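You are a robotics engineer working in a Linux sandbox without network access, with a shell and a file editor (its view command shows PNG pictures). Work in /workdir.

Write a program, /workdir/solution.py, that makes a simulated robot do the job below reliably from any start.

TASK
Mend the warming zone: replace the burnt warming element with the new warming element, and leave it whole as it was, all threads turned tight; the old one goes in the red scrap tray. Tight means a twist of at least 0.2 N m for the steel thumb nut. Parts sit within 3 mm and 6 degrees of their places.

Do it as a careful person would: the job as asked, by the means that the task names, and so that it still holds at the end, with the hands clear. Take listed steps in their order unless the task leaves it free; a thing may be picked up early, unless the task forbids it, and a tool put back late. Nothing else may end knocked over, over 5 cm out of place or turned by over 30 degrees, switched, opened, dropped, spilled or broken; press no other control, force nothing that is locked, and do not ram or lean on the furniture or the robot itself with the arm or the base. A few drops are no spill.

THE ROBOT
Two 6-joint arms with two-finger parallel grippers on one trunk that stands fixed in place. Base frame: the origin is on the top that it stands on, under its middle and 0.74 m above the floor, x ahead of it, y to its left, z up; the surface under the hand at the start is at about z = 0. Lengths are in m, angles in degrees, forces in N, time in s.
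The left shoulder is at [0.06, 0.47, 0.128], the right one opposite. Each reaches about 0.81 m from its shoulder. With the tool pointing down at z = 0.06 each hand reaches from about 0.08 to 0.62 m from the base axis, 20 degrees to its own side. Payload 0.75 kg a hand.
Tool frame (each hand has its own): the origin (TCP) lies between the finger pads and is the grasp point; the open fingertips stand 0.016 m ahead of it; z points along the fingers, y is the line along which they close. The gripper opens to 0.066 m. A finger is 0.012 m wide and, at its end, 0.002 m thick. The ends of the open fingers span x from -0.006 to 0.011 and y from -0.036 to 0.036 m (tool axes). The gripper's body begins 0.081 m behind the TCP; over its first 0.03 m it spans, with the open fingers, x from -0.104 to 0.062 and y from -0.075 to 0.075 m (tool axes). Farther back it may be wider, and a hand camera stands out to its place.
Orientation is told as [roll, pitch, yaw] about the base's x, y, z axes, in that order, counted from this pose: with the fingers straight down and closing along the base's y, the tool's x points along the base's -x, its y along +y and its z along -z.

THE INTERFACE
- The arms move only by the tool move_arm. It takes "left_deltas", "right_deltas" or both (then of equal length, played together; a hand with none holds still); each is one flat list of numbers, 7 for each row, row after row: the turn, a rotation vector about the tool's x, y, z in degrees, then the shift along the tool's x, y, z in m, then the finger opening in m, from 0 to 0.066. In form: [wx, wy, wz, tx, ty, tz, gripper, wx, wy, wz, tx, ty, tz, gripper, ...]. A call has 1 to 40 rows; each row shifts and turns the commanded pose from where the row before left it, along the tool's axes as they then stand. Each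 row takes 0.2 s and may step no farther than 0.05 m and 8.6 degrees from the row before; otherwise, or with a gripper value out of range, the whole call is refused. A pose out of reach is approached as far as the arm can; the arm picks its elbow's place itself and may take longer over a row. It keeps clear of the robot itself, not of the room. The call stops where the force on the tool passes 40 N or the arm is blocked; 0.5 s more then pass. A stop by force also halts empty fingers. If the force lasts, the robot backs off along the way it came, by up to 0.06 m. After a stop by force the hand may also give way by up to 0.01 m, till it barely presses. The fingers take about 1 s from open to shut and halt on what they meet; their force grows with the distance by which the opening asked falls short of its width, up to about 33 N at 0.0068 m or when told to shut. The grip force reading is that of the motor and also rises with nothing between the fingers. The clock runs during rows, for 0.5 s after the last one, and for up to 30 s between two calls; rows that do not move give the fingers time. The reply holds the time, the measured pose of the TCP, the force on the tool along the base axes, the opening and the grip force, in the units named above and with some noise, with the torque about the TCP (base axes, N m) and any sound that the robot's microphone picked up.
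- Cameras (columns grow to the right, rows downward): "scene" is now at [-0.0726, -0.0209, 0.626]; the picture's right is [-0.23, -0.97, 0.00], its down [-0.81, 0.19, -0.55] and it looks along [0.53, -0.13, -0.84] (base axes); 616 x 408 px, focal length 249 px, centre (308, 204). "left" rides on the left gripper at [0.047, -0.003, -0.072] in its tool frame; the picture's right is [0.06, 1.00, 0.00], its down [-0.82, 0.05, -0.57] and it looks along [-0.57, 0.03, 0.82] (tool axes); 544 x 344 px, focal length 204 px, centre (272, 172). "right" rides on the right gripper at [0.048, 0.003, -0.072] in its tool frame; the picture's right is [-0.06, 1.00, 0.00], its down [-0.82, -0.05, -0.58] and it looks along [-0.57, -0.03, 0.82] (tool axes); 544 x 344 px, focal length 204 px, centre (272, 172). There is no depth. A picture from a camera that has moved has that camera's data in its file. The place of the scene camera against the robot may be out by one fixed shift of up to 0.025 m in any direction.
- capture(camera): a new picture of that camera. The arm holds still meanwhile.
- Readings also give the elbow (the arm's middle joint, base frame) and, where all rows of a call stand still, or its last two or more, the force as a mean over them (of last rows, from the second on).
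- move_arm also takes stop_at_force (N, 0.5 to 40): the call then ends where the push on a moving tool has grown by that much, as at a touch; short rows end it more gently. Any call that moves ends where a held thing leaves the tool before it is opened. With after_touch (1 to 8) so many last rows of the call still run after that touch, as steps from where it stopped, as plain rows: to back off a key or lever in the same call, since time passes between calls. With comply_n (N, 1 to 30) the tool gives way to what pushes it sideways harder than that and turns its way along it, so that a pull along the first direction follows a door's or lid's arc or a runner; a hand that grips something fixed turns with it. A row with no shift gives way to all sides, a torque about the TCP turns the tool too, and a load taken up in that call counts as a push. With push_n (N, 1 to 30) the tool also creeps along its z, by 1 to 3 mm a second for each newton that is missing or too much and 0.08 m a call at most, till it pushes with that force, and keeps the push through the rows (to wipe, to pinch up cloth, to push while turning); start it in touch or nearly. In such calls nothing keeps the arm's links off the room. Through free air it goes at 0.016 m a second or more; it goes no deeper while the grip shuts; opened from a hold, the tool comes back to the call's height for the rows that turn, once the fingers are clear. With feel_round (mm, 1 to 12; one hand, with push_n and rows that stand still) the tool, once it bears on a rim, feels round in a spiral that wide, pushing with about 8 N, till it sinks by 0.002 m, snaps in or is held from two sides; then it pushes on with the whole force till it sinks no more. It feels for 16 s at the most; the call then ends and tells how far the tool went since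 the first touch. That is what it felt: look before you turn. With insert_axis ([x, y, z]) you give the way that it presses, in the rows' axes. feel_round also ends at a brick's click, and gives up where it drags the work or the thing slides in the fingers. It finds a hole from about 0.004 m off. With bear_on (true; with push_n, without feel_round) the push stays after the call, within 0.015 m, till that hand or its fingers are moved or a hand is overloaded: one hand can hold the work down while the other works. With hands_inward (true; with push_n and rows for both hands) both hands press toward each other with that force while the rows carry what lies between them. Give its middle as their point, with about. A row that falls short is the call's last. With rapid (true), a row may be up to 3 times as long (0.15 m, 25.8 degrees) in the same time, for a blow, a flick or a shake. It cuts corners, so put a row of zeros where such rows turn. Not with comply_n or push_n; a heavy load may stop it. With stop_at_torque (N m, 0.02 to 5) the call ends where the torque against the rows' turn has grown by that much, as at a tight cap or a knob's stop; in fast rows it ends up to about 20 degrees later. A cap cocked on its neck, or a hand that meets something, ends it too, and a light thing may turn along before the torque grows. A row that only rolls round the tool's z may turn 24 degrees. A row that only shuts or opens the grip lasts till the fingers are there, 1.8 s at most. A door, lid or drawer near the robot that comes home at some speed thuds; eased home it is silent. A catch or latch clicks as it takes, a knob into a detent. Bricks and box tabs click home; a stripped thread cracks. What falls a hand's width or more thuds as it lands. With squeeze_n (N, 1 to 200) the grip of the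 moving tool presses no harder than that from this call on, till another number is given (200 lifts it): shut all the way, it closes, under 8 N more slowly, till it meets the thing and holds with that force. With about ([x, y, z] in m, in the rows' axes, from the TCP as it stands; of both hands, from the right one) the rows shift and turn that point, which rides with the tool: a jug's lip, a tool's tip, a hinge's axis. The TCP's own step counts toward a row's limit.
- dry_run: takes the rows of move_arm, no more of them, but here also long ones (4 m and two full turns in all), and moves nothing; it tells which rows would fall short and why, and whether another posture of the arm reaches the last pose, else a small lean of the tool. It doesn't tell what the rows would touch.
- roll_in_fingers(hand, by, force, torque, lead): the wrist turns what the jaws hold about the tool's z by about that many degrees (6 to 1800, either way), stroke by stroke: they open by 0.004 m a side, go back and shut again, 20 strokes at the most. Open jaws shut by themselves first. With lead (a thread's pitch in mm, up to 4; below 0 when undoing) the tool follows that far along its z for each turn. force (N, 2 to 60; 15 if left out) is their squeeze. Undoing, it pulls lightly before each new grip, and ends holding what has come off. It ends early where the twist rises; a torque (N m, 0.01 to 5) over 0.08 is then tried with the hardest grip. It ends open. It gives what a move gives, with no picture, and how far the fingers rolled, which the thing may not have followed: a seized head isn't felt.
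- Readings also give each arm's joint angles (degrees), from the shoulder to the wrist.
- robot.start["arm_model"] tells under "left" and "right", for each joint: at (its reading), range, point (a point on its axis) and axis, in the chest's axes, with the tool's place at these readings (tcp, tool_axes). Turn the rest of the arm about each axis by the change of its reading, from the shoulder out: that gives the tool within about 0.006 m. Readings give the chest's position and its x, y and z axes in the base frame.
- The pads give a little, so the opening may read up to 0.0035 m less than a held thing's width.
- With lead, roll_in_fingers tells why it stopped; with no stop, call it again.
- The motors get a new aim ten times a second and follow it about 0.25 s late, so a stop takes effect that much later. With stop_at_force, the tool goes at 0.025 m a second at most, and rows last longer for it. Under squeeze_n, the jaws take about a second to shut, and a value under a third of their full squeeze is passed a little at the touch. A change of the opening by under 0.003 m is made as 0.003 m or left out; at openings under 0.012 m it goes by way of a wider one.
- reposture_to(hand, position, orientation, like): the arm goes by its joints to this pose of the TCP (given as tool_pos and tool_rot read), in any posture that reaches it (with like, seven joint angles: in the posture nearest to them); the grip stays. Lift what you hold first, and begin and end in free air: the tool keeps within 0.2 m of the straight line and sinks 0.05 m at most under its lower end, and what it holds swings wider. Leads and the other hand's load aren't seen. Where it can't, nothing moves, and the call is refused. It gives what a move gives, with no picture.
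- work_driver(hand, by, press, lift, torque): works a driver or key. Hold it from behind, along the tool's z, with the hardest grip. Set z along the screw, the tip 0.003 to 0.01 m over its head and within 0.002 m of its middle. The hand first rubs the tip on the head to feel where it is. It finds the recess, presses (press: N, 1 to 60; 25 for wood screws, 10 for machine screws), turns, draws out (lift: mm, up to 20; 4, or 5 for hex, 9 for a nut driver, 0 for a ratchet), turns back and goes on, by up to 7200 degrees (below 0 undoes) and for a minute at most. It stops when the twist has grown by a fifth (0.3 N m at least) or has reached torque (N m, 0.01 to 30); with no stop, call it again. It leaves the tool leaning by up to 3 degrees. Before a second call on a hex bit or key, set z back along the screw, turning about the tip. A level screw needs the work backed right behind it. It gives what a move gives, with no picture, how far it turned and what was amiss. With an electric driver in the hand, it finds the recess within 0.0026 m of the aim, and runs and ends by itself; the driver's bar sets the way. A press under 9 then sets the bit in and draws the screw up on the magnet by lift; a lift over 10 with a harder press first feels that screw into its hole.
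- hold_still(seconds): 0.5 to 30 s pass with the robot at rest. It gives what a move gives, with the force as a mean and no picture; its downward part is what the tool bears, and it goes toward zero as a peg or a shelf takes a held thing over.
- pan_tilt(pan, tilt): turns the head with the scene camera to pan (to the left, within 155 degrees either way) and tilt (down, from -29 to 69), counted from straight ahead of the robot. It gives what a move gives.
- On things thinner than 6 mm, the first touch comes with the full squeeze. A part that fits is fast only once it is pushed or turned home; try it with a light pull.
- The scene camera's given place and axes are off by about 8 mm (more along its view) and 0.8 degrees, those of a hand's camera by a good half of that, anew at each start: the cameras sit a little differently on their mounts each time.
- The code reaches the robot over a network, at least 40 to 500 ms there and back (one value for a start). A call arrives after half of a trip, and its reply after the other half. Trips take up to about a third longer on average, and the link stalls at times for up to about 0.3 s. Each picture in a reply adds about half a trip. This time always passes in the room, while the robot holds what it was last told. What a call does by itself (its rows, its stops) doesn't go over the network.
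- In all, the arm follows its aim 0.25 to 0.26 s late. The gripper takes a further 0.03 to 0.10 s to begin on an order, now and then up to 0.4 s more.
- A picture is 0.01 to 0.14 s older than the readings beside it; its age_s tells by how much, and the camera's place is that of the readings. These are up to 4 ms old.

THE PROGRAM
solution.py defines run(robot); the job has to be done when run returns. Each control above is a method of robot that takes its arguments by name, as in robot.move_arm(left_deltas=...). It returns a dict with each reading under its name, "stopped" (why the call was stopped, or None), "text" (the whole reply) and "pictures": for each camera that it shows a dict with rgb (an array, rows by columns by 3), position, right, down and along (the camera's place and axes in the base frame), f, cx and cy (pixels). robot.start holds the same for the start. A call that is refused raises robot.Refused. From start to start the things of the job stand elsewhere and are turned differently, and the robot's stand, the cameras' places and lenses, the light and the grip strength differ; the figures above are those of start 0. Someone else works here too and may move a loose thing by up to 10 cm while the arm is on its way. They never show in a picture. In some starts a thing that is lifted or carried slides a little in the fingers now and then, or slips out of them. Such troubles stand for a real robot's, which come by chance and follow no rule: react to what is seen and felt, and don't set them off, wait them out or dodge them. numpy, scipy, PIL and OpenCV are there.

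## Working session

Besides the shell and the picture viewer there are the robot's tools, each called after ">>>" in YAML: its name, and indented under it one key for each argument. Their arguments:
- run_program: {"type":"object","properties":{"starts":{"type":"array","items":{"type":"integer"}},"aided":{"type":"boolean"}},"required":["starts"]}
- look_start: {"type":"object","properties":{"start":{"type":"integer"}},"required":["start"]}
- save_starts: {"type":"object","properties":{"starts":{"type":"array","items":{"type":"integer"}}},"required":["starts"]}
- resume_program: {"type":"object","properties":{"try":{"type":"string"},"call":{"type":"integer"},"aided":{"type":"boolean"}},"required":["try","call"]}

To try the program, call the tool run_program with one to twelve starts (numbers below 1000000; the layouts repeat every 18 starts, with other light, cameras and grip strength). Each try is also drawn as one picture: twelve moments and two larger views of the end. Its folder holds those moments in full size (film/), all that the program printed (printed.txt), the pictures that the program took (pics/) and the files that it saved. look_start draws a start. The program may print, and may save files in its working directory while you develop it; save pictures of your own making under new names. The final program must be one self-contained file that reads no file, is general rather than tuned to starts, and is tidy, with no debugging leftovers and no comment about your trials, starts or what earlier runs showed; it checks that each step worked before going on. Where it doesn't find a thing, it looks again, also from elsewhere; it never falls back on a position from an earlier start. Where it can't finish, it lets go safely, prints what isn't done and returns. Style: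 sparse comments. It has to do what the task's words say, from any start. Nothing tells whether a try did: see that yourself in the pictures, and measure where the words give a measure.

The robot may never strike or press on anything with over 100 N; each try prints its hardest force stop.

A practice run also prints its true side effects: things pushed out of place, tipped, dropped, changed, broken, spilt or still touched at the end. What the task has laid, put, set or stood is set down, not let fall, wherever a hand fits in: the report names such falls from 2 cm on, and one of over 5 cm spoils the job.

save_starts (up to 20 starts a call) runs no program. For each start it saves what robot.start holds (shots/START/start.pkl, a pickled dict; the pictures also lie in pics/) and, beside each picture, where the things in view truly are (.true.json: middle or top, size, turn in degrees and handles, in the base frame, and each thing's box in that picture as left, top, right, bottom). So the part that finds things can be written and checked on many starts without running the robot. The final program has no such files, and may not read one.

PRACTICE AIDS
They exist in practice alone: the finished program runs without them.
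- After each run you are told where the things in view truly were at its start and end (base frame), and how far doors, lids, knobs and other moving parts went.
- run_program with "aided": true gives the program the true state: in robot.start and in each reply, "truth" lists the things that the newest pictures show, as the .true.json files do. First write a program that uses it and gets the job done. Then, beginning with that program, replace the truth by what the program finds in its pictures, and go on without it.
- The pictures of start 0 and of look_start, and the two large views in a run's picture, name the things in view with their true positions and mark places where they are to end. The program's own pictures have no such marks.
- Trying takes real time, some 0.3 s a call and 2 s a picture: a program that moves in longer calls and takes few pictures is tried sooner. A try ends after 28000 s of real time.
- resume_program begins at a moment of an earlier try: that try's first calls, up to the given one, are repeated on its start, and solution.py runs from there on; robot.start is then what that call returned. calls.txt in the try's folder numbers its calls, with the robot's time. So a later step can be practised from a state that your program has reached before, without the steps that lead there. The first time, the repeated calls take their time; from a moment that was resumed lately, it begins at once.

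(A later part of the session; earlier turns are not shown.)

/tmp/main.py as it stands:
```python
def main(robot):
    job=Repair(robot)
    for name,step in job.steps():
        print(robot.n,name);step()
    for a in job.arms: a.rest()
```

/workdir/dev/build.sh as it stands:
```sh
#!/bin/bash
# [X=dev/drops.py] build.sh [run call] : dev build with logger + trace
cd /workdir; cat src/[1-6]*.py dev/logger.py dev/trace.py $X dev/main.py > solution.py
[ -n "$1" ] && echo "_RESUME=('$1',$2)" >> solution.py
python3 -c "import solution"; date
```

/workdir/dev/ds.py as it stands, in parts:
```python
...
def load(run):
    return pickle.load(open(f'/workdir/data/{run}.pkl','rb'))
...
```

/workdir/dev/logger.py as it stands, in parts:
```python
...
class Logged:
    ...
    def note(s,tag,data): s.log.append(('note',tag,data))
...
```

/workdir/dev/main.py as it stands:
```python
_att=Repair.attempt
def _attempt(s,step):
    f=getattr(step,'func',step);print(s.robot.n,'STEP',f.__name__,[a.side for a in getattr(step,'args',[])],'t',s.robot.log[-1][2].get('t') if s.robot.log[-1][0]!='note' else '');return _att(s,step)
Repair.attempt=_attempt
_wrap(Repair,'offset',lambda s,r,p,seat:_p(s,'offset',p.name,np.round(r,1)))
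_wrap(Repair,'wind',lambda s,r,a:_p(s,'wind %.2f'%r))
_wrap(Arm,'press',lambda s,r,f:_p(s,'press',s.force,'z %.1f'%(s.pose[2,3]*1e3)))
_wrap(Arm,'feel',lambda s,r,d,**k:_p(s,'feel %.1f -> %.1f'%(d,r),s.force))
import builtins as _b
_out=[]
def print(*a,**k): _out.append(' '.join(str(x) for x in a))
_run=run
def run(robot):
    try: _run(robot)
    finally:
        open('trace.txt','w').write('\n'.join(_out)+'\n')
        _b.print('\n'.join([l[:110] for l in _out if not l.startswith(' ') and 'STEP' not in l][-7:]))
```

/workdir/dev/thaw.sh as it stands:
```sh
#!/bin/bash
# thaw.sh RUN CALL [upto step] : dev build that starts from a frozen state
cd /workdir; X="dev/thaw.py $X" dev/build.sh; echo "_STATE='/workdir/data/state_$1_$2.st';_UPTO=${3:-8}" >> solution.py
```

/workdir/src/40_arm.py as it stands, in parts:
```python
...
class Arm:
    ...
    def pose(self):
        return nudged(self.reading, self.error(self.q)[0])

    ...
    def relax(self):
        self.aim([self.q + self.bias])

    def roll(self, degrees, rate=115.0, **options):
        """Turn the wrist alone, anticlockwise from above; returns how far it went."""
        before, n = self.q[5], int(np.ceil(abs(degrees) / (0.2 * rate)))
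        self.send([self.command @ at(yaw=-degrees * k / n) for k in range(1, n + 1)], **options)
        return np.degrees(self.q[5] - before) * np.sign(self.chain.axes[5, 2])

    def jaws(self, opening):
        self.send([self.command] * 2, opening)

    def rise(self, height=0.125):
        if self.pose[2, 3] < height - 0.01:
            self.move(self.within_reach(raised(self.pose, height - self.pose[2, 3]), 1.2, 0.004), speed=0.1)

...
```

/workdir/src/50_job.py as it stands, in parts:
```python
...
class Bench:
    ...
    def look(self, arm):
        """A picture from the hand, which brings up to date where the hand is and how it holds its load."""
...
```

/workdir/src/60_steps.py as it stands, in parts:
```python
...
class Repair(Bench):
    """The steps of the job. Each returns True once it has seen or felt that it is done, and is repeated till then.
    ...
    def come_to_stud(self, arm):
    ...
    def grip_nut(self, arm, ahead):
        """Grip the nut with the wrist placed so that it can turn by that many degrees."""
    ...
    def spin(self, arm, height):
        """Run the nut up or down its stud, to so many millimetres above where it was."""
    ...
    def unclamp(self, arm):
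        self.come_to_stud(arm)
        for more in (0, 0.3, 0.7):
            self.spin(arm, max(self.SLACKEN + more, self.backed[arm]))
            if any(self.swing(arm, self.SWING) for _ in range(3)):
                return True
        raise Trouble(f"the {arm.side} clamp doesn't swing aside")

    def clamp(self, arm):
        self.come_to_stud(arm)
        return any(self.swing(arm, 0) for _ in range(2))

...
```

```bash
cd /workdir && cat > /tmp/nut.py <<'EOF'
import pickle,sys,numpy as np
np.set_printoptions(suppress=True,precision=4,linewidth=250)
for run in sys.argv[1:]:
    log=[e for e in pickle.load(open(f'/workdir/runs/{run}/log.pkl','rb')) if e[0]!='note']
    by=[t for t in log[0][2]['truth'] if 'burnt' in t['name']][0]['centre'][1]
    for sg,s in((1,'left'),(-1,'right')):
        N=[t for e in log for t in e[2].get('truth',[]) if 'nut' in t['name'] and 'centre' in t and (t['centre'][1]-by)*sg>0 and abs(t['centre'][1]-by)<.12]
        C=[t for e in log for t in e[2].get('truth',[]) if 'clamp' in t['name'] and 'centre' in t and (t['centre'][1]-by)*sg>0 and abs(t['centre'][1]-by)<.12]
        E=[t for e in log for t in e[2].get('truth',[]) if 'new warm' in t['name'] and 'centre' in t]
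        print(run,s,'yaw',N[-1]['yaw'],'z0',N[0]['centre'][2],'zmax',max(t['centre'][2] for t in N),'zend',N[-1]['centre'][2],'maxtilt',max(t['tilt'] for t in N),'| clamp d',np.array(C[-1]['centre'])-C[0]['centre'],C[-1]['yaw'],C[-1]['tilt'],'| el',E[-1]['centre'][2],E[-1]['tilt'])
print(N[-1])
EOF
python3 /tmp/nut.py 016_start1 016_start2 016_start3 016_start4 016_start6 017_start5 017_start8 017_start9 017_start10 017_start11
```

```text
016_start1 left yaw -91.0 z0 0.062 zmax 0.067 zend 0.062 maxtilt 0 | clamp d [0.    0.001 0.   ] -91.0 0 | el 0.029 0
016_start1 right yaw -86.0 z0 0.062 zmax 0.067 zend 0.062 maxtilt 0 | clamp d [ 0.    -0.001  0.   ] 89.0 0 | el 0.029 0
016_start2 left yaw -86.0 z0 0.062 zmax 0.067 zend 0.062 maxtilt 0 | clamp d [-0.001 -0.001  0.   ] -91.0 0 | el 0.029 0
016_start2 right yaw -87.0 z0 0.062 zmax 0.067 zend 0.062 maxtilt 0 | clamp d [0. 0. 0.] 90.0 0 | el 0.029 0
016_start3 left yaw -91.0 z0 0.062 zmax 0.067 zend 0.062 maxtilt 0 | clamp d [0. 0. 0.] -91.0 0 | el 0.029 0
016_start3 right yaw -91.0 z0 0.062 zmax 0.067 zend 0.062 maxtilt 0 | clamp d [ 0.    -0.001  0.   ] 89.0 0 | el 0.029 0
016_start4 left yaw -99.0 z0 0.062 zmax 0.067 zend 0.062 maxtilt 0 | clamp d [0. 0. 0.] -89.0 0 | el 0.029 0
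016_start4 right yaw -100.0 z0 0.062 zmax 0.067 zend 0.062 maxtilt 0 | clamp d [ 0.    -0.001  0.   ] 90.0 0 | el 0.029 0
016_start6 left yaw -90.0 z0 0.062 zmax 0.067 zend 0.062 maxtilt 0 | clamp d [0.    0.001 0.   ] -91.0 0 | el 0.029 0
016_start6 right yaw -103.0 z0 0.062 zmax 0.067 zend 0.062 maxtilt 0 | clamp d [0.001 0.    0.   ] 88.0 0 | el 0.029 0
017_start5 left yaw -100.0 z0 0.062 zmax 0.067 zend 0.062 maxtilt 0 | clamp d [0. 0. 0.] -90.0 0 | el 0.029 0
017_start5 right yaw -99.0 z0 0.062 zmax 0.067 zend 0.062 maxtilt 0 | clamp d [-0.001  0.     0.   ] 90.0 0 | el 0.029 0
017_start8 left yaw -85.0 z0 0.062 zmax 0.067 zend 0.062 maxtilt 0 | clamp d [0. 0. 0.] -90.0 0 | el 0.029 0
017_start8 right yaw -85.0 z0 0.062 zmax 0.067 zend 0.062 maxtilt 0 | clamp d [ 0.001 -0.001  0.   ] 89.0 0 | el 0.029 0
017_start9 left yaw -101.0 z0 0.062 zmax 0.067 zend 0.062 maxtilt 0 | clamp d [0.    0.001 0.   ] -90.0 0 | el 0.029 0
017_start9 right yaw -87.0 z0 0.062 zmax 0.067 zend 0.062 maxtilt 0 | clamp d [ 0.    -0.001  0.   ] 90.0 0 | el 0.029 0
017_start10 left yaw -87.0 z0 0.062 zmax 0.067 zend 0.062 maxtilt 0 | clamp d [0. 0. 0.] -90.0 0 | el 0.029 0
017_start10 right yaw -99.0 z0 0.062 zmax 0.067 zend 0.062 maxtilt 0 | clamp d [-0.001 -0.001  0.   ] 90.0 0 | el 0.029 0
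017_start11 left yaw -101.0 z0 0.062 zmax 0.067 zend 0.062 maxtilt 0 | clamp d [0. 0. 0.] -91.0 0 | el 0.029 0
017_start11 right yaw -99.0 z0 0.062 zmax 0.067 zend 0.062 maxtilt 0 | clamp d [ 0.    -0.001  0.   ] 91.0 0 | el 0.029 0
{'name': 'steel thumb nut', 'centre': [0.333, -0.03, 0.062], 'size': [0.026, 0.026, 0.015], 'yaw': -99.0, 'tilt': 0, 'foot_top_z': [0.054, 0.069]}
```

```bash
cd /workdir && cat > /tmp/nut2.py <<'EOF'
import pickle,sys,numpy as np
D={0:[],1:[]}
for run in sys.argv[1:]:
    log=[e for e in pickle.load(open(f'/workdir/runs/{run}/log.pkl','rb')) if e[0]!='note']
    for s in('left','right'):
        cur=[]
        for e in log:
            if e[0]!='move_arm' or s+'_deltas' not in e[1]: continue
            d=np.reshape(e[1][s+'_deltas'],(-1,7))
            if len(d)==1 and 0<d[0,2]<13 and d[0,6]==0:
                p=np.array(e[2][s+'_tool_pos'])
                t=min([t for t in e[2].get('truth',[]) if 'nut' in t['name'] and 'centre' in t],key=lambda t:np.linalg.norm(p-t['centre']))
                cur.append((t['yaw'],e[2][s+'_moment'][2]))
        c=np.array(cur);mv=np.r_[False,np.diff(c[:,0])<=-2]
        D[int(c[-1,0]<-95)]+=list(c[mv])
for k,v in D.items():
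    v=np.array(v);print('mode',k)
    for a in range(-60,-102,-3):
        m=(v[:,0]<=a)&(v[:,0]>a-3)
        if m.any(): print('  ',a-1,m.sum(),'%.2f'%v[m,1].mean())
EOF
python3 /tmp/nut2.py 016_start1 016_start2 016_start3 016_start4 016_start6 017_start5 017_start8 017_start9 017_start10 017_start11
```

```text
mode 0
   -61 4 0.05
   -64 1 0.07
   -67 6 0.06
   -73 5 0.15
   -76 7 0.20
   -79 14 0.29
   -82 12 0.36
   -85 16 0.43
   -88 3 0.48
mode 1
   -64 5 0.06
   -67 4 0.04
   -76 6 0.07
   -79 3 0.07
   -85 1 0.17
   -88 8 0.23
   -91 10 0.27
   -94 11 0.33
   -97 11 0.39
   -100 6 0.43
```

```bash
cd /workdir
cat > dev/exp_nut.py <<'EOF'
def _yaw(s,arm):
    r=[e for e in s.robot.log if e[0]!='note'][-1][2];p=arm.pose[:3,3]
    t=[t for t in r.get('truth',[]) if 'nut' in t['name'] and 'centre' in t]
    return min(t,key=lambda t:np.linalg.norm(p-t['centre']))['yaw'] if t else None
def _fine(s,arm,tag,sign):
    rec=[]
    for i in range(70):
        y=_yaw(s,arm)
        arm.roll(sign*(12 if sign<0 and y>-48 else 1.5));rec.append((_yaw(s,arm),arm.moment[2],np.degrees(arm.q[5])))
        if sign>0 and rec[-1][0]>-58: break
        if sign<0 and len(rec)>2 and min(rec[-1][1],rec[-2][1])>.42: break
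    arm.relax()
    s.robot.note('fine',(arm.side,tag,sign,rec));print('FINE',arm.side,tag,' '.join('%d:%d'%(a,100*m) for a,m,_ in rec))
def _exp(s,arm):
    s.come_to_stud(arm);s.grip_nut(arm,0);s.look(arm)
    _fine(s,arm,'first undo',1);_fine(s,arm,'redo',-1);_fine(s,arm,'undo',1);arm.jaws(.036);s.backed[arm]=(_yaw(s,arm)+90)/360
    for h,sw in((1.0,0),(5.6,0),(5.6,1)):
        s.spin(arm,h)
        if sw:
            s.unclamp(arm);s.clamp(arm) or s.clamp(arm);s.come_to_stud(arm)
        s.spin(arm,.2);s.grip_nut(arm,0);s.look(arm)
        for k in range(1+sw):
            _fine(s,arm,f'after {h} {sw}',-1);_fine(s,arm,'undo',1)
        arm.jaws(.036);s.backed[arm]=(_yaw(s,arm)+90)/360
    arm.rise();return True
def _steps(s):
    yield 'survey',s.survey
    for arm in s.arms: yield 'exp',partial(s.exp,arm)
Repair.exp=_exp;Repair.steps=_steps
EOF
X=dev/exp_nut.py dev/build.sh
```

```text
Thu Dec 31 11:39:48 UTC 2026
```

>>> run_program:
  starts: [8,2]
  aided: true

```text
start 8: the program ran to its end; ended at 1544 s after 1365 calls; force stops 0; side effects: none; picture: runs/023_start8/film.png
truly, at the start (base frame, m): new warming element middle [0.21, 0.275, 0.015], turned 121.0 degrees; hold-down clamp middle [0.283, 0.097, 0.049], turned -90.0 degrees; hold-down clamp middle [0.283, -0.066, 0.049], turned 90.0 degrees; heat limiter middle [0.299, 0.015, 0.041], turned -90.0 degrees; steel thumb nut middle [0.283, 0.11, 0.062], turned -90.0 degrees; steel thumb nut middle [0.283, -0.08, 0.062], turned -90.0 degrees; burnt warming element middle [0.275, 0.015, 0.029], turned -90.0 degrees; red scrap tray top [0.285, -0.285, 0.004], turned -86.0 degrees; red scrap tray middle [0.285, -0.285, 0.015], turned -86.0 degrees; warming zone leaflet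 middle [0.584, -0.05, 0.133], turned -84.0 degrees
truly, at the end (base frame, m): new warming element middle [0.21, 0.275, 0.015], turned 121.0 degrees; hold-down clamp middle [0.283, 0.097, 0.049], turned -90.0 degrees; hold-down clamp middle [0.283, -0.067, 0.049], turned 90.0 degrees; heat limiter middle [0.299, 0.015, 0.041], turned -90.0 degrees; steel thumb nut middle [0.283, 0.11, 0.062], turned -57.0 degrees; steel thumb nut middle [0.283, -0.08, 0.062], turned -57.0 degrees; burnt warming element middle [0.275, 0.015, 0.029], turned -90.0 degrees; red scrap tray top [0.285, -0.285, 0.004], turned -86.0 degrees; red scrap tray middle [0.285, -0.285, 0.015], turned -86.0 degrees; white burner switch middle [0.333, -0.559, 0.026], turned -84.0 degrees; white burner switch middle [0.238, -0.56, 0.026], turned -97.0 degrees; red pilot light middle [0.413, -0.613, 0.018], turned 90.0 degrees; brown burner switch middle [0.333, -0.645, 0.026], turned -93.0 degrees; lamp holder middle [0.413, -0.635, 0.01], turned -90.0 degrees; warming zone leaflet middle [0.584, -0.05, 0.133], turned -84.0 degrees; brown burner switch middle [0.238, -0.645, 0.026], turned -86.0 degrees
FINE right after 5.6 0 -29:1 -40:-1 -53:3 -54:6 -55:1 -57:10 -59:4 -60:5 -61:5 -63:4 -65:8 -66:4 -68:7 -69:4 -
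FINE right undo -100:-9 -100:-22 -100:-25 -100:-28 -99:-28 -99:-35 -97:-31 -95:-28 -94:-30 -93:-26 -91:-25 -89
FINE right after 5.6 1 -20:4 -32:5 -44:6 -56:2 -58:7 -59:5 -61:6 -63:6 -64:3 -66:1 -67:12 -69:8 -70:9 -71:14 -
FINE right undo -86:-20 -85:-14 -85:-13 -85:-23 -85:-22 -85:-30 -84:-32 -82:-34 -80:-28 -79:-26 -77:-20 -76:-2
FINE right after 5.6 1 -58:3 -60:2 -61:3 -63:2 -64:1 -65:8 -67:6 -68:10 -70:9 -71:11 -72:15 -73:21 -75:28 -76:
FINE right undo -87:-11 -87:-17 -87:-24 -87:-28 -87:-30 -86:-35 -86:-36 -85:-33 -83:-35 -82:-30 -80:-25 -78:-2
The warming zone is mended.

start 2: the program ran to its end; ended at 1828 s after 1474 calls; force stops 0; side effects: none; picture: runs/023_start2/film.png
truly, at the start (base frame, m): new warming element middle [0.205, 0.259, 0.015], turned -3.0 degrees; hold-down clamp middle [0.333, 0.047, 0.049], turned -90.0 degrees; hold-down clamp middle [0.333, -0.116, 0.049], turned 90.0 degrees; heat limiter middle [0.349, -0.035, 0.041], turned -90.0 degrees; steel thumb nut middle [0.333, 0.06, 0.062], turned -90.0 degrees; steel thumb nut middle [0.333, -0.13, 0.062], turned -90.0 degrees; burnt warming element middle [0.325, -0.035, 0.029], turned -90.0 degrees; red scrap tray top [0.276, -0.308, 0.004], turned -105.0 degrees; warming zone leaflet middle [0.553, 0.062, 0.133], turned -91.0 degrees; red scrap tray middle [0.276, -0.308, 0.015], turned -105.0 degrees
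truly, at the end (base frame, m): new warming element middle [0.205, 0.259, 0.015], turned -3.0 degrees; hold-down clamp middle [0.333, 0.047, 0.049], turned -91.0 degrees; hold-down clamp middle [0.333, -0.117, 0.049], turned 89.0 degrees; heat limiter middle [0.349, -0.035, 0.041], turned -90.0 degrees; steel thumb nut middle [0.333, 0.06, 0.062], turned -56.0 degrees; steel thumb nut middle [0.333, -0.13, 0.062], turned -92.0 degrees; burnt warming element middle [0.325, -0.035, 0.029], turned -90.0 degrees; red scrap tray top [0.276, -0.308, 0.004], turned -105.0 degrees; red scrap tray middle [0.276, -0.308, 0.015], turned -105.0 degrees; white burner switch middle [0.383, -0.609, 0.026], turned -84.0 degrees; white burner switch middle [0.288, -0.61, 0.026], turned -97.0 degrees; warming zone leaflet middle [0.553, 0.062, 0.133], turned -91.0 degrees; red pilot light middle [0.463, -0.663, 0.018], turned 90.0 degrees; brown burner switch middle [0.383, -0.695, 0.026], turned -93.0 degrees; brown burner switch middle [0.288, -0.695, 0.026], turned -86.0 degrees; lamp holder middle [0.463, -0.685, 0.01], turned -90.0 degrees
FINE right after 5.6 0 -26:5 -38:-1 -49:7 -52:0 -53:4 -54:3 -56:5 -57:5 -59:1 -61:4 -62:4 -64:4 -65:2 -66:3 -6
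FINE right undo -101:-13 -101:-16 -101:-22 -100:-24 -100:-28 -100:-31 -100:-34 -99:-34 -98:-33 -96:-28 -94:-27
FINE right after 5.6 1 -25:4 -37:1 -49:5 -51:4 -52:1 -54:2 -55:4 -57:9 -59:1 -60:6 -62:4 -63:6 -64:2 -66:2 -68
FINE right undo -87:-14 -87:-18 -87:-21 -86:-30 -86:-34 -86:-38 -84:-32 -82:-28 -81:-26 -79:-25 -77:-22 -76:-1
FINE right after 5.6 1 -58:4 -59:1 -61:1 -62:4 -64:0 -65:2 -67:9 -68:2 -69:5 -71:11 -72:14 -74:15 -75:22 -76:2
FINE right undo -92:6 -92:-9 -92:-28 -92:-28 -92:-2 -92:2 -92:-2 -92:-4 -92:-4 -92:-5 -92:-7 -92:1 -92:0 -92:-
The warming zone is mended.
```

```bash
cd /workdir; grep -h FINE runs/023_start8/trace.txt runs/023_start2/trace.txt | cut -c1-520
```

```text
FINE left first undo -89:-18 -88:-14 -86:-13 -85:-10 -83:-9 -82:-3 -80:-5 -79:-7 -78:-9 -75:-5 -74:-8 -72:-4 -71:-8 -69:1 -68:-7 -67:-5 -65:-6 -63:-3 -62:-9 -61:-8 -59:-2 -58:-8 -56:-6
FINE left redo -57:6 -58:4 -60:7 -61:5 -63:7 -64:1 -66:4 -68:3 -69:4 -71:5 -72:4 -74:6 -75:4 -77:9 -78:9 -80:9 -81:12 -83:10 -84:9 -86:13 -87:17 -88:23 -89:24 -91:26 -92:28 -94:33 -95:35 -95:33 -95:28 -95:27 -96:22 -96:24 -96:24 -96:21 -96:16 -96:17 -96:16 -96:21 -96:22 -97:32 -97:32 -97:40 -98:37 -99:40 -100:46 -100:42 -101:42 -101:39 -102:46 -102:39 -102:35 -102:39 -103:31 -103:37 -103:32 -103:30 -103:24 -103:28 -103:16 -103:12 -103:17 -103:17 -103:28 -104:20 -104:33 -104:39 -104:44 -104:49
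FINE left undo -104:-15 -104:-22 -104:-22 -104:-31 -104:-36 -103:-47 -103:-43 -102:-46 -100:-40 -99:-37 -97:-36 -95:-33 -94:-28 -92:-27 -91:-26 -89:-21 -87:-17 -86:-16 -84:-13 -83:-13 -81:-11 -79:-8 -78:-7 -76:0 -75:-6 -73:-7 -71:-3 -70:-5 -69:-4 -67:-7 -66:-4 -64:-8 -62:-4 -61:-2 -59:-3 -58:-6 -56:-3
FINE left after 1.0 0 -27:0 -39:2 -51:0 -53:1 -54:4 -56:2 -58:1 -59:8 -61:-2 -61:5 -63:4 -65:4 -66:8 -68:2 -69:10 -71:4 -72:6 -74:5 -75:7 -77:4 -78:11 -79:8 -81:11 -82:16 -83:11 -85:17 -86:18 -88:23 -89:25 -90:27 -91:28 -92:30 -93:36 -94:30 -95:31 -96:33 -97:44 -98:43
FINE left undo -98:-15 -98:-20 -98:-32 -96:-33 -95:-28 -93:-25 -92:-22 -90:-22 -89:-20 -87:-14 -86:-15 -84:-12 -82:-10 -81:-10 -79:-7 -78:-10 -76:-8 -75:-11 -73:-2 -72:-7 -70:-5 -69:-4 -67:-5 -66:-4 -64:-1 -62:-4 -61:-1 -59:-1 -58:-4 -57:-2
FINE left after 5.6 0 -31:4 -43:3 -55:1 -56:3 -57:3 -59:3 -60:6 -62:6 -63:1 -64:2 -66:5 -67:5 -69:2 -70:5 -72:3 -73:4 -74:9 -76:5 -77:6 -78:11 -80:11 -81:8 -82:8 -83:10 -84:11 -84:17 -85:17 -86:21 -88:19 -89:19 -89:26 -90:25 -91:30 -92:28 -93:36 -94:36 -95:39 -96:38 -97:44 -98:45
FINE left undo -98:-19 -98:-21 -98:-27 -98:-35 -97:-33 -95:-30 -94:-32 -92:-25 -90:-23 -89:-20 -87:-19 -86:-14 -84:-10 -83:-9 -81:-14 -79:-8 -78:-8 -76:-6 -75:-9 -73:-1 -71:-2 -70:-4 -68:-6 -67:-4 -65:-5 -64:-6 -63:-6 -61:-7 -59:-3 -57:-2
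FINE left after 5.6 1 -28:3 -40:4 -52:1 -53:6 -55:4 -56:6 -57:6 -59:3 -60:3 -62:5 -63:8 -65:7 -67:1 -68:1 -69:6 -71:8 -72:3 -74:5 -75:1 -77:4 -78:9 -79:5 -81:13 -82:13 -83:10 -85:15 -86:17 -87:16 -88:19 -89:22 -90:23 -91:27 -91:28 -92:27 -94:34 -95:34 -96:38 -97:43 -98:40 -99:45 -99:43
FINE left undo -99:-15 -99:-24 -99:-30 -99:-30 -98:-33 -97:-32 -95:-33 -94:-25 -92:-28 -91:-23 -89:-28 -87:-20 -86:-14 -84:-12 -82:-13 -81:-9 -79:-9 -78:-3 -76:-8 -75:-11 -73:-1 -72:-4 -70:-6 -69:-3 -67:-3 -65:0 -64:-9 -63:-5 -61:-6 -59:-2 -58:-9 -57:-3
FINE left after 5.6 1 -58:4 -59:5 -61:7 -62:5 -63:4 -65:5 -66:3 -68:5 -70:2 -71:7 -72:9 -74:6 -75:9 -77:10 -78:6 -80:9 -81:10 -82:12 -84:15 -85:14 -87:17 -88:26 -89:24 -91:27 -92:28 -92:35 -94:30 -94:37 -95:36 -96:37 -97:39 -98:44 -98:47
FINE left undo -98:-19 -98:-21 -98:-21 -98:-25 -98:-33 -97:-34 -96:-33 -94:-28 -93:-28 -91:-24 -90:-24 -88:-22 -86:-16 -85:-11 -83:-14 -81:-11 -80:-11 -78:-5 -77:-10 -75:-6 -74:-9 -72:-6 -71:-9 -69:-3 -67:-9 -66:-3 -65:-1 -63:-8 -62:-7 -60:-8 -59:-5 -57:-7
FINE right first undo -90:-18 -88:-18 -86:-17 -85:-12 -83:-13 -82:-10 -80:-8 -79:-9 -77:-9 -76:-6 -74:-5 -73:-8 -71:-6 -70:-1 -68:-8 -66:-4 -65:-5 -64:-3 -62:-1 -61:-5 -59:-4 -58:-2 -56:-4
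FINE right redo -57:3 -59:-2 -60:2 -62:-4 -63:4 -65:2 -67:3 -68:8 -70:3 -71:2 -73:0 -74:4 -75:3 -77:5 -79:4 -80:7 -81:10 -83:12 -84:15 -85:11 -87:18 -88:20 -90:22 -91:24 -92:28 -93:32 -93:23 -93:26 -94:20 -94:24 -94:20 -94:16 -94:21 -94:4 -94:9 -94:21 -94:28 -95:31 -96:30 -97:37 -97:40 -98:44 -99:44
FINE right undo -99:-17 -99:-25 -99:-28 -99:-36 -97:-37 -96:-35 -94:-28 -93:-23 -91:-22 -89:-15 -88:-16 -86:-18 -84:-17 -83:-13 -81:-6 -80:-11 -78:-7 -77:-7 -75:-6 -74:-8 -72:-6 -71:-8 -69:-6 -68:-6 -66:-7 -65:-4 -63:-5 -62:-3 -60:-5 -59:-3 -57:-5
FINE right after 1.0 0 -27:5 -39:-3 -51:6 -53:0 -54:6 -56:1 -57:0 -59:6 -60:7 -62:2 -63:4 -65:3 -66:4 -68:6 -69:6 -71:1 -72:0 -74:6 -75:4 -77:4 -78:6 -80:9 -81:12 -82:10 -84:12 -85:17 -86:21 -88:20 -89:23 -90:30 -92:32 -93:33 -94:39 -95:31 -96:41 -97:37 -98:49 -99:42 -99:48 -100:52
FINE right undo -100:-13 -100:-15 -100:-26 -100:-28 -100:-31 -99:-35 -98:-34 -97:-36 -95:-28 -94:-27 -92:-27 -90:-22 -89:-21 -87:-14 -85:-17 -83:-11 -82:-8 -80:-10 -79:-6 -77:-3 -76:-5 -74:-5 -73:-2 -71:-5 -69:-8 -68:0 -67:-3 -65:-3 -64:-5 -62:-1 -60:-1 -59:-1 -57:-3
FINE right after 5.6 0 -29:1 -40:-1 -53:3 -54:6 -55:1 -57:10 -59:4 -60:5 -61:5 -63:4 -65:8 -66:4 -68:7 -69:4 -70:5 -72:6 -74:3 -75:5 -76:6 -78:9 -79:8 -81:10 -82:10 -84:14 -85:15 -86:17 -87:17 -89:20 -90:24 -91:28 -92:31 -93:23 -93:32 -95:35 -96:38 -97:38 -98:42 -99:42 -99:45 -100:47
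FINE right undo -100:-9 -100:-22 -100:-25 -100:-28 -99:-28 -99:-35 -97:-31 -95:-28 -94:-30 -93:-26 -91:-25 -89:-22 -88:-18 -86:-14 -84:-14 -83:-9 -81:-6 -79:-10 -78:-7 -77:-3 -75:-5 -74:-7 -72:-9 -70:-5 -69:0 -67:-3 -66:-5 -64:-3 -63:-6 -61:-2 -59:-4 -58:-5 -56:-1
FINE right after 5.6 1 -20:4 -32:5 -44:6 -56:2 -58:7 -59:5 -61:6 -63:6 -64:3 -66:1 -67:12 -69:8 -70:9 -71:14 -73:18 -74:21 -75:21 -77:22 -78:31 -80:32 -81:33 -83:36 -84:38 -85:43 -86:44
FINE right undo -86:-20 -85:-14 -85:-13 -85:-23 -85:-22 -85:-30 -84:-32 -82:-34 -80:-28 -79:-26 -77:-20 -76:-24 -74:-16 -73:-14 -71:-13 -69:-11 -68:-7 -66:-8 -65:-4 -63:-5 -62:1 -60:-8 -58:-1 -57:-10
FINE right after 5.6 1 -58:3 -60:2 -61:3 -63:2 -64:1 -65:8 -67:6 -68:10 -70:9 -71:11 -72:15 -73:21 -75:28 -76:25 -78:28 -79:31 -80:33 -81:32 -82:36 -83:36 -84:41 -84:38 -86:42 -86:42 -87:47 -87:43
FINE right undo -87:-11 -87:-17 -87:-24 -87:-28 -87:-30 -86:-35 -86:-36 -85:-33 -83:-35 -82:-30 -80:-25 -78:-23 -77:-20 -75:-19 -74:-15 -72:-12 -71:-13 -69:-6 -67:-5 -66:-5 -64:-5 -63:-1 -61:-1 -60:-4 -58:-4 -57:-7
FINE left first undo -90:-14 -88:-15 -86:-7 -85:-9 -84:-9 -82:-8 -81:-4 -79:-3 -77:-3 -76:-5 -74:0 -73:-3 -72:-5 -70:-4 -68:-5 -67:-2 -65:-5 -64:-5 -63:-6 -61:-4 -60:-4 -58:-5 -57:-4
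FINE left redo -58:5 -59:2 -61:4 -62:2 -64:6 -66:5 -67:-1 -68:4 -70:6 -71:1 -73:3 -75:6 -76:11 -78:7 -79:9 -81:6 -82:10 -83:11 -85:15 -86:18 -87:21 -89:22 -90:22 -92:26 -93:28 -94:34 -95:32 -95:36 -96:28 -96:31 -96:26 -96:20 -96:25 -96:16 -97:21 -97:13 -97:8 -97:13 -97:23 -97:30 -97:34 -97:40 -98:41 -99:42 -100:45 -100:46
FINE left undo -101:-9 -100:-13 -100:-18 -100:-16 -100:-36 -99:-34 -98:-37 -96:-28 -95:-30 -93:-27 -92:-21 -90:-23 -88:-18 -86:-10 -85:-15 -83:-13 -82:-13 -80:-6 -79:-2 -77:-7 -76:-4 -74:-5 -73:-8 -71:-8 -70:-7 -68:-6 -66:-5 -65:-7 -63:2 -62:-7 -60:-4 -59:0 -58:-11 -56:-3
FINE left after 1.0 0 -27:-1 -39:1 -50:5 -52:7 -54:8 -55:0 -56:3 -58:0 -59:8 -61:7 -62:5 -63:4 -65:2 -66:5 -68:2 -69:5 -71:8 -72:10 -74:6 -75:4 -77:3 -78:5 -79:8 -81:11 -82:12 -84:16 -85:13 -86:15 -87:21 -88:23 -89:25 -90:23 -91:30 -92:31 -93:34 -94:31 -95:37 -96:37 -97:39 -98:45 -99:44
FINE left undo -99:-16 -99:-23 -98:-24 -98:-34 -97:-33 -96:-27 -94:-28 -93:-22 -91:-23 -89:-15 -88:-16 -86:-11 -84:-12 -83:-9 -82:-10 -80:-7 -78:-8 -77:-4 -75:-6 -74:-9 -72:-4 -71:-4 -69:-5 -67:2 -66:2 -65:-4 -63:-5 -62:-2 -60:-6 -59:-4 -57:-3
FINE left after 5.6 0 -24:0 -36:1 -48:6 -50:2 -51:5 -53:6 -54:7 -56:1 -57:9 -59:2 -60:5 -62:4 -63:2 -64:8 -66:7 -67:6 -69:4 -70:4 -72:4 -73:5 -75:0 -76:4 -78:5 -79:9 -80:12 -82:9 -83:12 -85:14 -86:16 -87:19 -89:20 -90:25 -91:27 -92:30 -93:28 -94:32 -95:37 -96:36 -97:43 -98:44
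FINE left undo -98:-25 -97:-23 -97:-32 -96:-33 -95:-33 -93:-30 -91:-27 -90:-18 -88:-21 -87:-15 -85:-15 -84:-14 -82:-15 -80:-10 -79:-9 -77:-6 -76:-10 -74:-9 -73:-8 -71:-9 -70:-3 -68:-5 -67:-4 -65:-3 -64:-7 -62:-5 -61:-6 -59:-2 -58:-3 -57:-8
FINE left after 5.6 1 -25:5 -37:3 -49:3 -51:1 -52:7 -54:-1 -55:1 -56:3 -58:5 -59:3 -61:4 -62:5 -64:4 -66:4 -67:4 -68:7 -70:7 -71:8 -72:16 -74:20 -75:20 -76:23 -78:24 -78:27 -80:28 -80:28 -81:32 -82:34 -84:39 -85:43 -86:44
FINE left undo -86:-12 -86:-24 -85:-28 -85:-30 -83:-28 -82:-30 -80:-23 -78:-19 -77:-20 -75:-17 -74:-11 -72:-12 -70:-9 -69:-6 -67:-4 -66:-3 -64:-2 -63:-4 -61:0 -60:-3 -58:-4 -57:-2
FINE left after 5.6 1 -58:6 -59:5 -61:8 -62:3 -63:9 -65:2 -67:4 -68:8 -69:11 -71:11 -72:15 -74:16 -75:17 -76:18 -77:25 -78:24 -79:35 -80:28 -81:28 -82:32 -83:35 -84:37 -86:41 -87:42 -87:44 -88:46
FINE left undo -88:-12 -88:-15 -88:-28 -88:-28 -87:-28 -87:-37 -86:-38 -85:-33 -83:-28 -82:-25 -80:-26 -78:-24 -77:-20 -75:-15 -73:-13 -72:-14 -70:-7 -69:-5 -67:-2 -66:-4 -64:-4 -63:-1 -61:-6 -60:-4 -58:-4 -57:-4
FINE right first undo -90:-24 -88:-17 -87:-17 -85:-14 -83:-11 -82:-10 -80:-7 -78:-7 -77:-5 -75:-4 -74:-5 -72:-4 -71:-8 -69:-9 -68:-6 -66:-7 -65:-2 -63:-5 -62:-8 -60:-4 -59:-7 -57:-7
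FINE right redo -58:6 -60:3 -61:4 -63:9 -64:3 -66:3 -67:6 -69:0 -70:7 -72:2 -73:2 -74:5 -76:2 -77:4 -79:6 -80:13 -81:13 -83:14 -84:15 -85:17 -86:14 -86:5 -86:16 -87:18 -88:24 -89:23 -90:25 -91:27 -92:27 -93:32 -94:32 -95:33 -96:34 -97:33 -97:38 -98:40 -99:45 -100:47
FINE right undo -100:-9 -100:-21 -100:-24 -100:-27 -100:-27 -99:-38 -98:-32 -97:-34 -95:-30 -94:-25 -92:-25 -90:-19 -89:-23 -87:-16 -85:-17 -84:-17 -83:-12 -81:-7 -79:-10 -78:-7 -76:-4 -74:-7 -73:-7 -71:-4 -70:-5 -68:-4 -67:-2 -65:-2 -64:-3 -62:-3 -60:-6 -59:-3 -57:-6
FINE right after 1.0 0 -25:3 -37:6 -49:2 -51:4 -52:4 -54:3 -55:1 -57:0 -59:3 -60:1 -61:5 -63:5 -65:3 -66:5 -68:4 -69:4 -71:2 -72:4 -74:2 -75:4 -77:5 -78:3 -80:7 -81:8 -83:17 -84:11 -85:12 -87:18 -88:21 -89:24 -91:24 -92:32 -93:33 -95:34 -96:39 -97:34 -97:40 -97:31 -97:35 -98:28 -98:27 -98:26 -98:23 -98:16 -98:18 -98:15 -98:18 -98:15 -98:16 -98:31 -99:37 -99:37 -99:40 -100:40 -100:44 -100:45
FINE right undo -101:-11 -101:-18 -100:-18 -100:-24 -100:-22 -100:-32 -99:-28 -99:-33 -98:-34 -96:-30 -95:-27 -94:-28 -92:-28 -91:-22 -89:-25 -88:-17 -86:-9 -85:-13 -83:-10 -81:-10 -80:-4 -78:-8 -76:-6 -75:-3 -73:-3 -72:-6 -70:-3 -69:-1 -67:-4 -66:-7 -64:-5 -63:-2 -61:-1 -60:-5 -59:-9 -57:-3
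FINE right after 5.6 0 -26:5 -38:-1 -49:7 -52:0 -53:4 -54:3 -56:5 -57:5 -59:1 -61:4 -62:4 -64:4 -65:2 -66:3 -68:3 -69:1 -71:2 -73:4 -74:0 -76:7 -77:4 -78:4 -80:10 -81:7 -83:11 -84:12 -86:18 -87:19 -88:19 -90:23 -91:25 -93:33 -94:31 -95:36 -96:39 -96:33 -97:34 -97:31 -97:28 -97:28 -98:27 -98:24 -98:19 -98:19 -98:19 -98:10 -98:12 -98:16 -98:20 -98:28 -99:33 -99:34 -99:44 -100:42 -100:49 -101:48
FINE right undo -101:-13 -101:-16 -101:-22 -100:-24 -100:-28 -100:-31 -100:-34 -99:-34 -98:-33 -96:-28 -94:-27 -93:-25 -91:-22 -90:-23 -88:-19 -86:-17 -85:-12 -83:-13 -82:-12 -80:-10 -79:-8 -77:-4 -76:-2 -74:-5 -72:-6 -71:-4 -70:-4 -68:-6 -67:-5 -65:-1 -63:-4 -62:-2 -60:-8 -59:-4 -58:-3 -56:-6
FINE right after 5.6 1 -25:4 -37:1 -49:5 -51:4 -52:1 -54:2 -55:4 -57:9 -59:1 -60:6 -62:4 -63:6 -64:2 -66:2 -68:6 -69:4 -70:8 -72:9 -73:18 -75:17 -76:21 -77:28 -78:28 -80:30 -81:36 -82:30 -82:36 -82:32 -83:30 -83:28 -83:28 -83:21 -83:21 -83:23 -83:19 -83:13 -83:15 -84:21 -84:32 -84:37 -84:39 -84:42 -85:42 -86:46 -87:43
FINE right undo -87:-14 -87:-18 -87:-21 -86:-30 -86:-34 -86:-38 -84:-32 -82:-28 -81:-26 -79:-25 -77:-22 -76:-16 -74:-17 -72:-15 -71:-10 -69:-8 -67:-3 -66:-7 -64:-6 -63:-2 -61:-1 -60:-7 -58:-6 -57:-4
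FINE right after 5.6 1 -58:4 -59:1 -61:1 -62:4 -64:0 -65:2 -67:9 -68:2 -69:5 -71:11 -72:14 -74:15 -75:22 -76:23 -77:23 -78:27 -79:32 -80:32 -81:32 -82:35 -83:32 -84:43 -85:40 -85:45 -86:42 -87:40 -87:41 -87:41 -88:42 -88:39 -88:38 -89:33 -89:31 -89:14 -89:18 -89:22 -89:15 -89:24 -89:24 -89:31 -90:35 -90:35 -90:36 -90:41 -90:42 -91:20 -91:28 -91:33 -91:19 -91:16 -91:17 -91:17 -91:15 -91:22 -91:28 -91:16 -91:32 -91:37 -91:40 -91:27 -92:39 -92:40 -92:27 -92:34 -92:43 -92:44
FINE right undo -92:6 -92:-9 -92:-28 -92:-28 -92:-2 -92:2 -92:-2 -92:-4 -92:-4 -92:-5 -92:-7 -92:1 -92:0 -92:-2 -92:-1 -92:0 -92:-2 -92:0 -92:1 -92:-1 -92:0 -92:-1 -92:-1 -92:3 -92:0 -92:-4 -92:-6 -92:-3 -92:1 -92:-4 -92:-4 -92:2 -92:-2 -92:-3 -92:1 -92:-2 -92:2 -92:-5 -92:-3 -92:2 -92:-2 -92:-1 -92:-1 -92:-2 -92:0 -92:-6 -92:-2 -92:-6 -92:-1 -92:-6 -92:-1 -92:2 -92:-3 -92:0 -92:0 -92:-6 -92:1 -92:-2 -92:-4 -92:-1 -92:-3 -92:-6 -92:-3 -92:-3 -92:2 -92:6 -92:-9 -92:-3 -92:1 -92:-1
```

```bash
cd /workdir; cat dev/thaw.py; dev/thaw.sh 018_start17 372 8
```

```text
_init=Repair.__init__;_steps=Repair.steps
def _init2(s,robot):
    import pickle
    st=pickle.load(open(_STATE,'rb'));robot.start=st['start'];_init(s,robot);s.__dict__.update(st['job']);s._n=st['n']
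    for k,v in st['sides'].items(): setattr(s,k,v and getattr(s,v))
    for p,T in zip(s.parts,st['poses']): p.pose=T
    for a,d in zip(s.arms,st['arms']):
        a.__dict__.update(d['d']);a.load=d['load'] and [p for p in s.parts if p.name==d['load']][0];a.chain.elbow_room=d['room'];a.drift.__dict__.update(d['drift']);s.backed[a]=d['backed']
Repair.__init__=_init2
Repair.steps=lambda s:list(_steps(s))[s._n:_UPTO]
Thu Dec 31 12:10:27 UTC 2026
```

>>> resume_program:
  try: "018_start17"
  call: 372
  aided: true

```text
start 17: the program ran to its end; ended at 851 s after 133 calls; force stops 0; side effects: none; picture: runs/024_start17/film.png
truly, at the start (base frame, m): new warming element middle [0.23, 0.306, 0.015], turned -171.0 degrees; hold-down clamp middle [0.333, 0.147, 0.049], turned -90.0 degrees; hold-down clamp middle [0.333, -0.016, 0.049], turned 90.0 degrees; heat limiter middle [0.349, 0.065, 0.041], turned -90.0 degrees; steel thumb nut middle [0.333, 0.16, 0.062], turned -90.0 degrees; steel thumb nut middle [0.333, -0.03, 0.062], turned -90.0 degrees; burnt warming element middle [0.325, 0.065, 0.029], turned -90.0 degrees; red scrap tray top [0.353, -0.267, 0.004], turned -88.0 degrees; red scrap tray middle [0.353, -0.267, 0.015], turned -88.0 degrees; warming zone leaflet middle [0.581, 0.101, 0.133], turned -92.0 degrees
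truly, at the end (base frame, m): new warming element middle [0.324, 0.065, 0.029], turned -90.0 degrees; hold-down clamp middle [0.346, 0.159, 0.053], turned -2.0 degrees; hold-down clamp middle [0.347, -0.031, 0.053], turned 0.0 degrees; heat limiter middle [0.296, 0.076, 0.051], turned 78.0 degrees; steel thumb nut middle [0.333, 0.16, 0.067], turned 123.0 degrees; steel thumb nut middle [0.333, -0.03, 0.067], turned 125.0 degrees; burnt warming element middle [0.358, -0.265, 0.019], turned -133.0 degrees; red scrap tray top [0.353, -0.267, 0.004], turned -88.0 degrees; red scrap tray middle [0.353, -0.267, 0.015], turned -88.0 degrees; white burner switch middle [0.288, -0.51, 0.026], turned -97.0 degrees; white burner switch middle [0.383, -0.509, 0.026], turned -84.0 degrees; red pilot light middle [0.463, -0.563, 0.018], turned 90.0 degrees; brown burner switch middle [0.288, -0.595, 0.026], turned -86.0 degrees; brown burner switch middle [0.383, -0.595, 0.026], turned -93.0 degrees; lamp holder middle [0.463, -0.585, 0.01], turned -90.0 degrees; orange pilot light middle [0.463, -0.607, 0.018], turned 90.0 degrees
Trouble: there is no room to put the limiter down.
Trouble: there is no room to put the limiter down.
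Trouble: there is no room to put the limiter down.
Trouble: there is no room to put the limiter down.
Trouble: there is no room to put the limiter down.
Trouble: there is no room to put the limiter down.
Not done: plugging in the limiter.
```

```bash
cd /workdir; cut -c1-170 runs/024_start17/trace.txt | head -70; cat dev/state.py dev/freeze.py
```

```text
0 STEP plug_limiter [] t 532.2
   4 seek 2 limiter 0.83+0.58 w0.64 err [-0.1 -0.2 -0.5] yaw 180 tilt 175/175
   4 grasp left lean 150/31 0.003 room 0.005
   9 track limiter 0.82+0.30 w0.66 err [ 0.4  0.2 -0.5] yaw 179 tilt 176/175
   15 track limiter 0.76+0.30 w0.60 err [ 0.6  0.7 -1. ] yaw 179 tilt 176/175
   22 hold [-0.  0.  0.  0.  0.  0.] err [ 0.2 -1.3 -1.4] yaw 179 tilt 176/175
Trouble: there is no room to put the limiter down.
Trouble: there is no room to put the limiter down.
   23 feel -48.3 -> 0.0 [ 2.1 -8.6 23. ]
   31 seek 2 limiter 0.85+0.49 w0.66 err [ 0.5  0.1 -0.5] yaw -180 tilt 175/175
   31 grasp left lean 150/30 0.003 room 0.005
   36 track limiter 0.82+0.29 w0.67 err [ 1.   0.7 -0.1] yaw 180 tilt 175/175
   41 track limiter 0.79+0.25 w0.64 err [ 1.1  0.9 -0.7] yaw 180 tilt 175/175
   48 hold [ 0. -0. -0.  0.  0.  0.] err [ 1.1  0.8 -1. ] yaw 180 tilt 175/175
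Trouble: there is no room to put the limiter down.
Trouble: there is no room to put the limiter down.
   49 feel -50.3 -> 0.1 [-3.7  3.  18.3]
   57 seek 2 limiter 0.79+0.57 w0.61 err [ 0.6 -0.3  1. ] yaw 179 tilt 174/175
   57 grasp left lean 150/31 0.003 room 0.006
   62 track limiter 0.81+0.32 w0.64 err [ 1.  -0.  -0.2] yaw 180 tilt 175/175
   68 track limiter 0.77+0.23 w0.63 err [ 1.1  0.5 -0.8] yaw 179 tilt 175/175
   75 hold [ 0. -0. -0.  0.  0.  0.] err [ 1.   0.4 -1.1] yaw 179 tilt 176/175
Trouble: there is no room to put the limiter down.
Trouble: there is no room to put the limiter down.
   76 feel -49.5 -> 0.1 [ 1.7 -4.9 19.6]
   84 seek 2 limiter - err [ 0.3 -0.2 -1.8] yaw -179 tilt 176/175
   84 grasp left lean 150/29 0.003 room 0.005
   89 track limiter 0.83+0.27 w0.69 err [ 0.7  0.8 -0.6] yaw 180 tilt 175/175
   94 track limiter 0.76+0.29 w0.66 err [ 0.9  0.3 -1. ] yaw 180 tilt 176/175
   101 hold [ 0. -0. -0.  0.  0.  0.] err [ 0.9  0.3 -1.1] yaw 180 tilt 176/175
Trouble: there is no room to put the limiter down.
Trouble: there is no room to put the limiter down.
   102 feel -48.2 -> 0.1 [ 1.8 -7.2 23.2]
   110 seek 2 limiter - err [-0.4 -0.7 -0.9] yaw 180 tilt 176/175
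   110 grasp left lean 150/30 0.003 room 0.005
   115 track limiter 0.82+0.28 w0.64 err [ 0.   0.  -0.4] yaw 179 tilt 175/175
   120 track limiter 0.81+0.20 w0.70 err [ 1.1  0.3 -0.7] yaw -180 tilt 175/175
   127 hold [ 0. -0. -0.  0.  0.  0.] err [ 3.3  4.  -0.7] yaw 179 tilt 175/175
Trouble: there is no room to put the limiter down.
Trouble: there is no room to put the limiter down.
   128 feel -49.4 -> 0.1 [-5.5 11.5 18.9]
Not done: plugging in the limiter.
# replay a run with the CURRENT src up to a method's first call; returns the job and namespace
import sys,pickle,io,contextlib,glob
class Halt(Exception): pass
def state(run,cls,method,skip=0,own=True):
    src=open(f'/workdir/runs/{run}/solution.py').read()
    log=[e for e in pickle.load(open(f'/workdir/runs/{run}/log.pkl','rb')) if e[0]!='note']
    G={'__name__':'x'};exec(src,G);G['_RESUME']=(run,len(log)-1);got=[]
    old=getattr(G[cls],method)
    def h(self,*a,**k):
        got.append((self,a,k))
        if len(got)>skip: raise Halt
        return old(self,*a,**k)
    setattr(G[cls],method,h)
    class F:
        start=None;Refused=KeyError
        def __getattr__(s,n):
            def g(**k): raise StopIteration
            return g
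    try: G['main'](G['Logged'](F()))
    except Halt: pass
    setattr(G[cls],method,old)
    return G,got[-1]
# freeze.py RUN CALL -> data/state_RUN_CALL.st : job state at that call (replayed with the run's own code)
import sys,pickle,os;sys.path.insert(0,'/workdir/dev')
from rerun import rerun
os.chdir('/tmp')
for a in sys.argv[1:]:
    run,call=a.split(':');got={}
    def hook(G):
        old=G['Repair'].attempt
        def att(s,step): got['job']=s;got['n']=got.get('n',-1)+1;return old(s,step)
        G['Repair'].attempt=att
    rerun(run,hook,int(call));s=got['job']
    st=dict(start=s.robot.start,n=got['n'],job={k:getattr(s,k) for k in('board','head','plugged')},sides={k:getattr(s,k) and getattr(s,k).side for k in('fitter','scrapper')},poses=[p.pose for p in s.parts],
      arms=[dict(d={k:v for k,v in a.__dict__.items() if k not in('call','chain','drift','load')},load=a.load and a.load.name,room=a.chain.elbow_room,drift=a.drift.__dict__,backed=s.backed[a]) for a in s.arms])
    pickle.dump(st,open(f'/workdir/data/state_{run}_{call}.st','wb'));print(run,call,s.robot.n,'step',got['n'])
```

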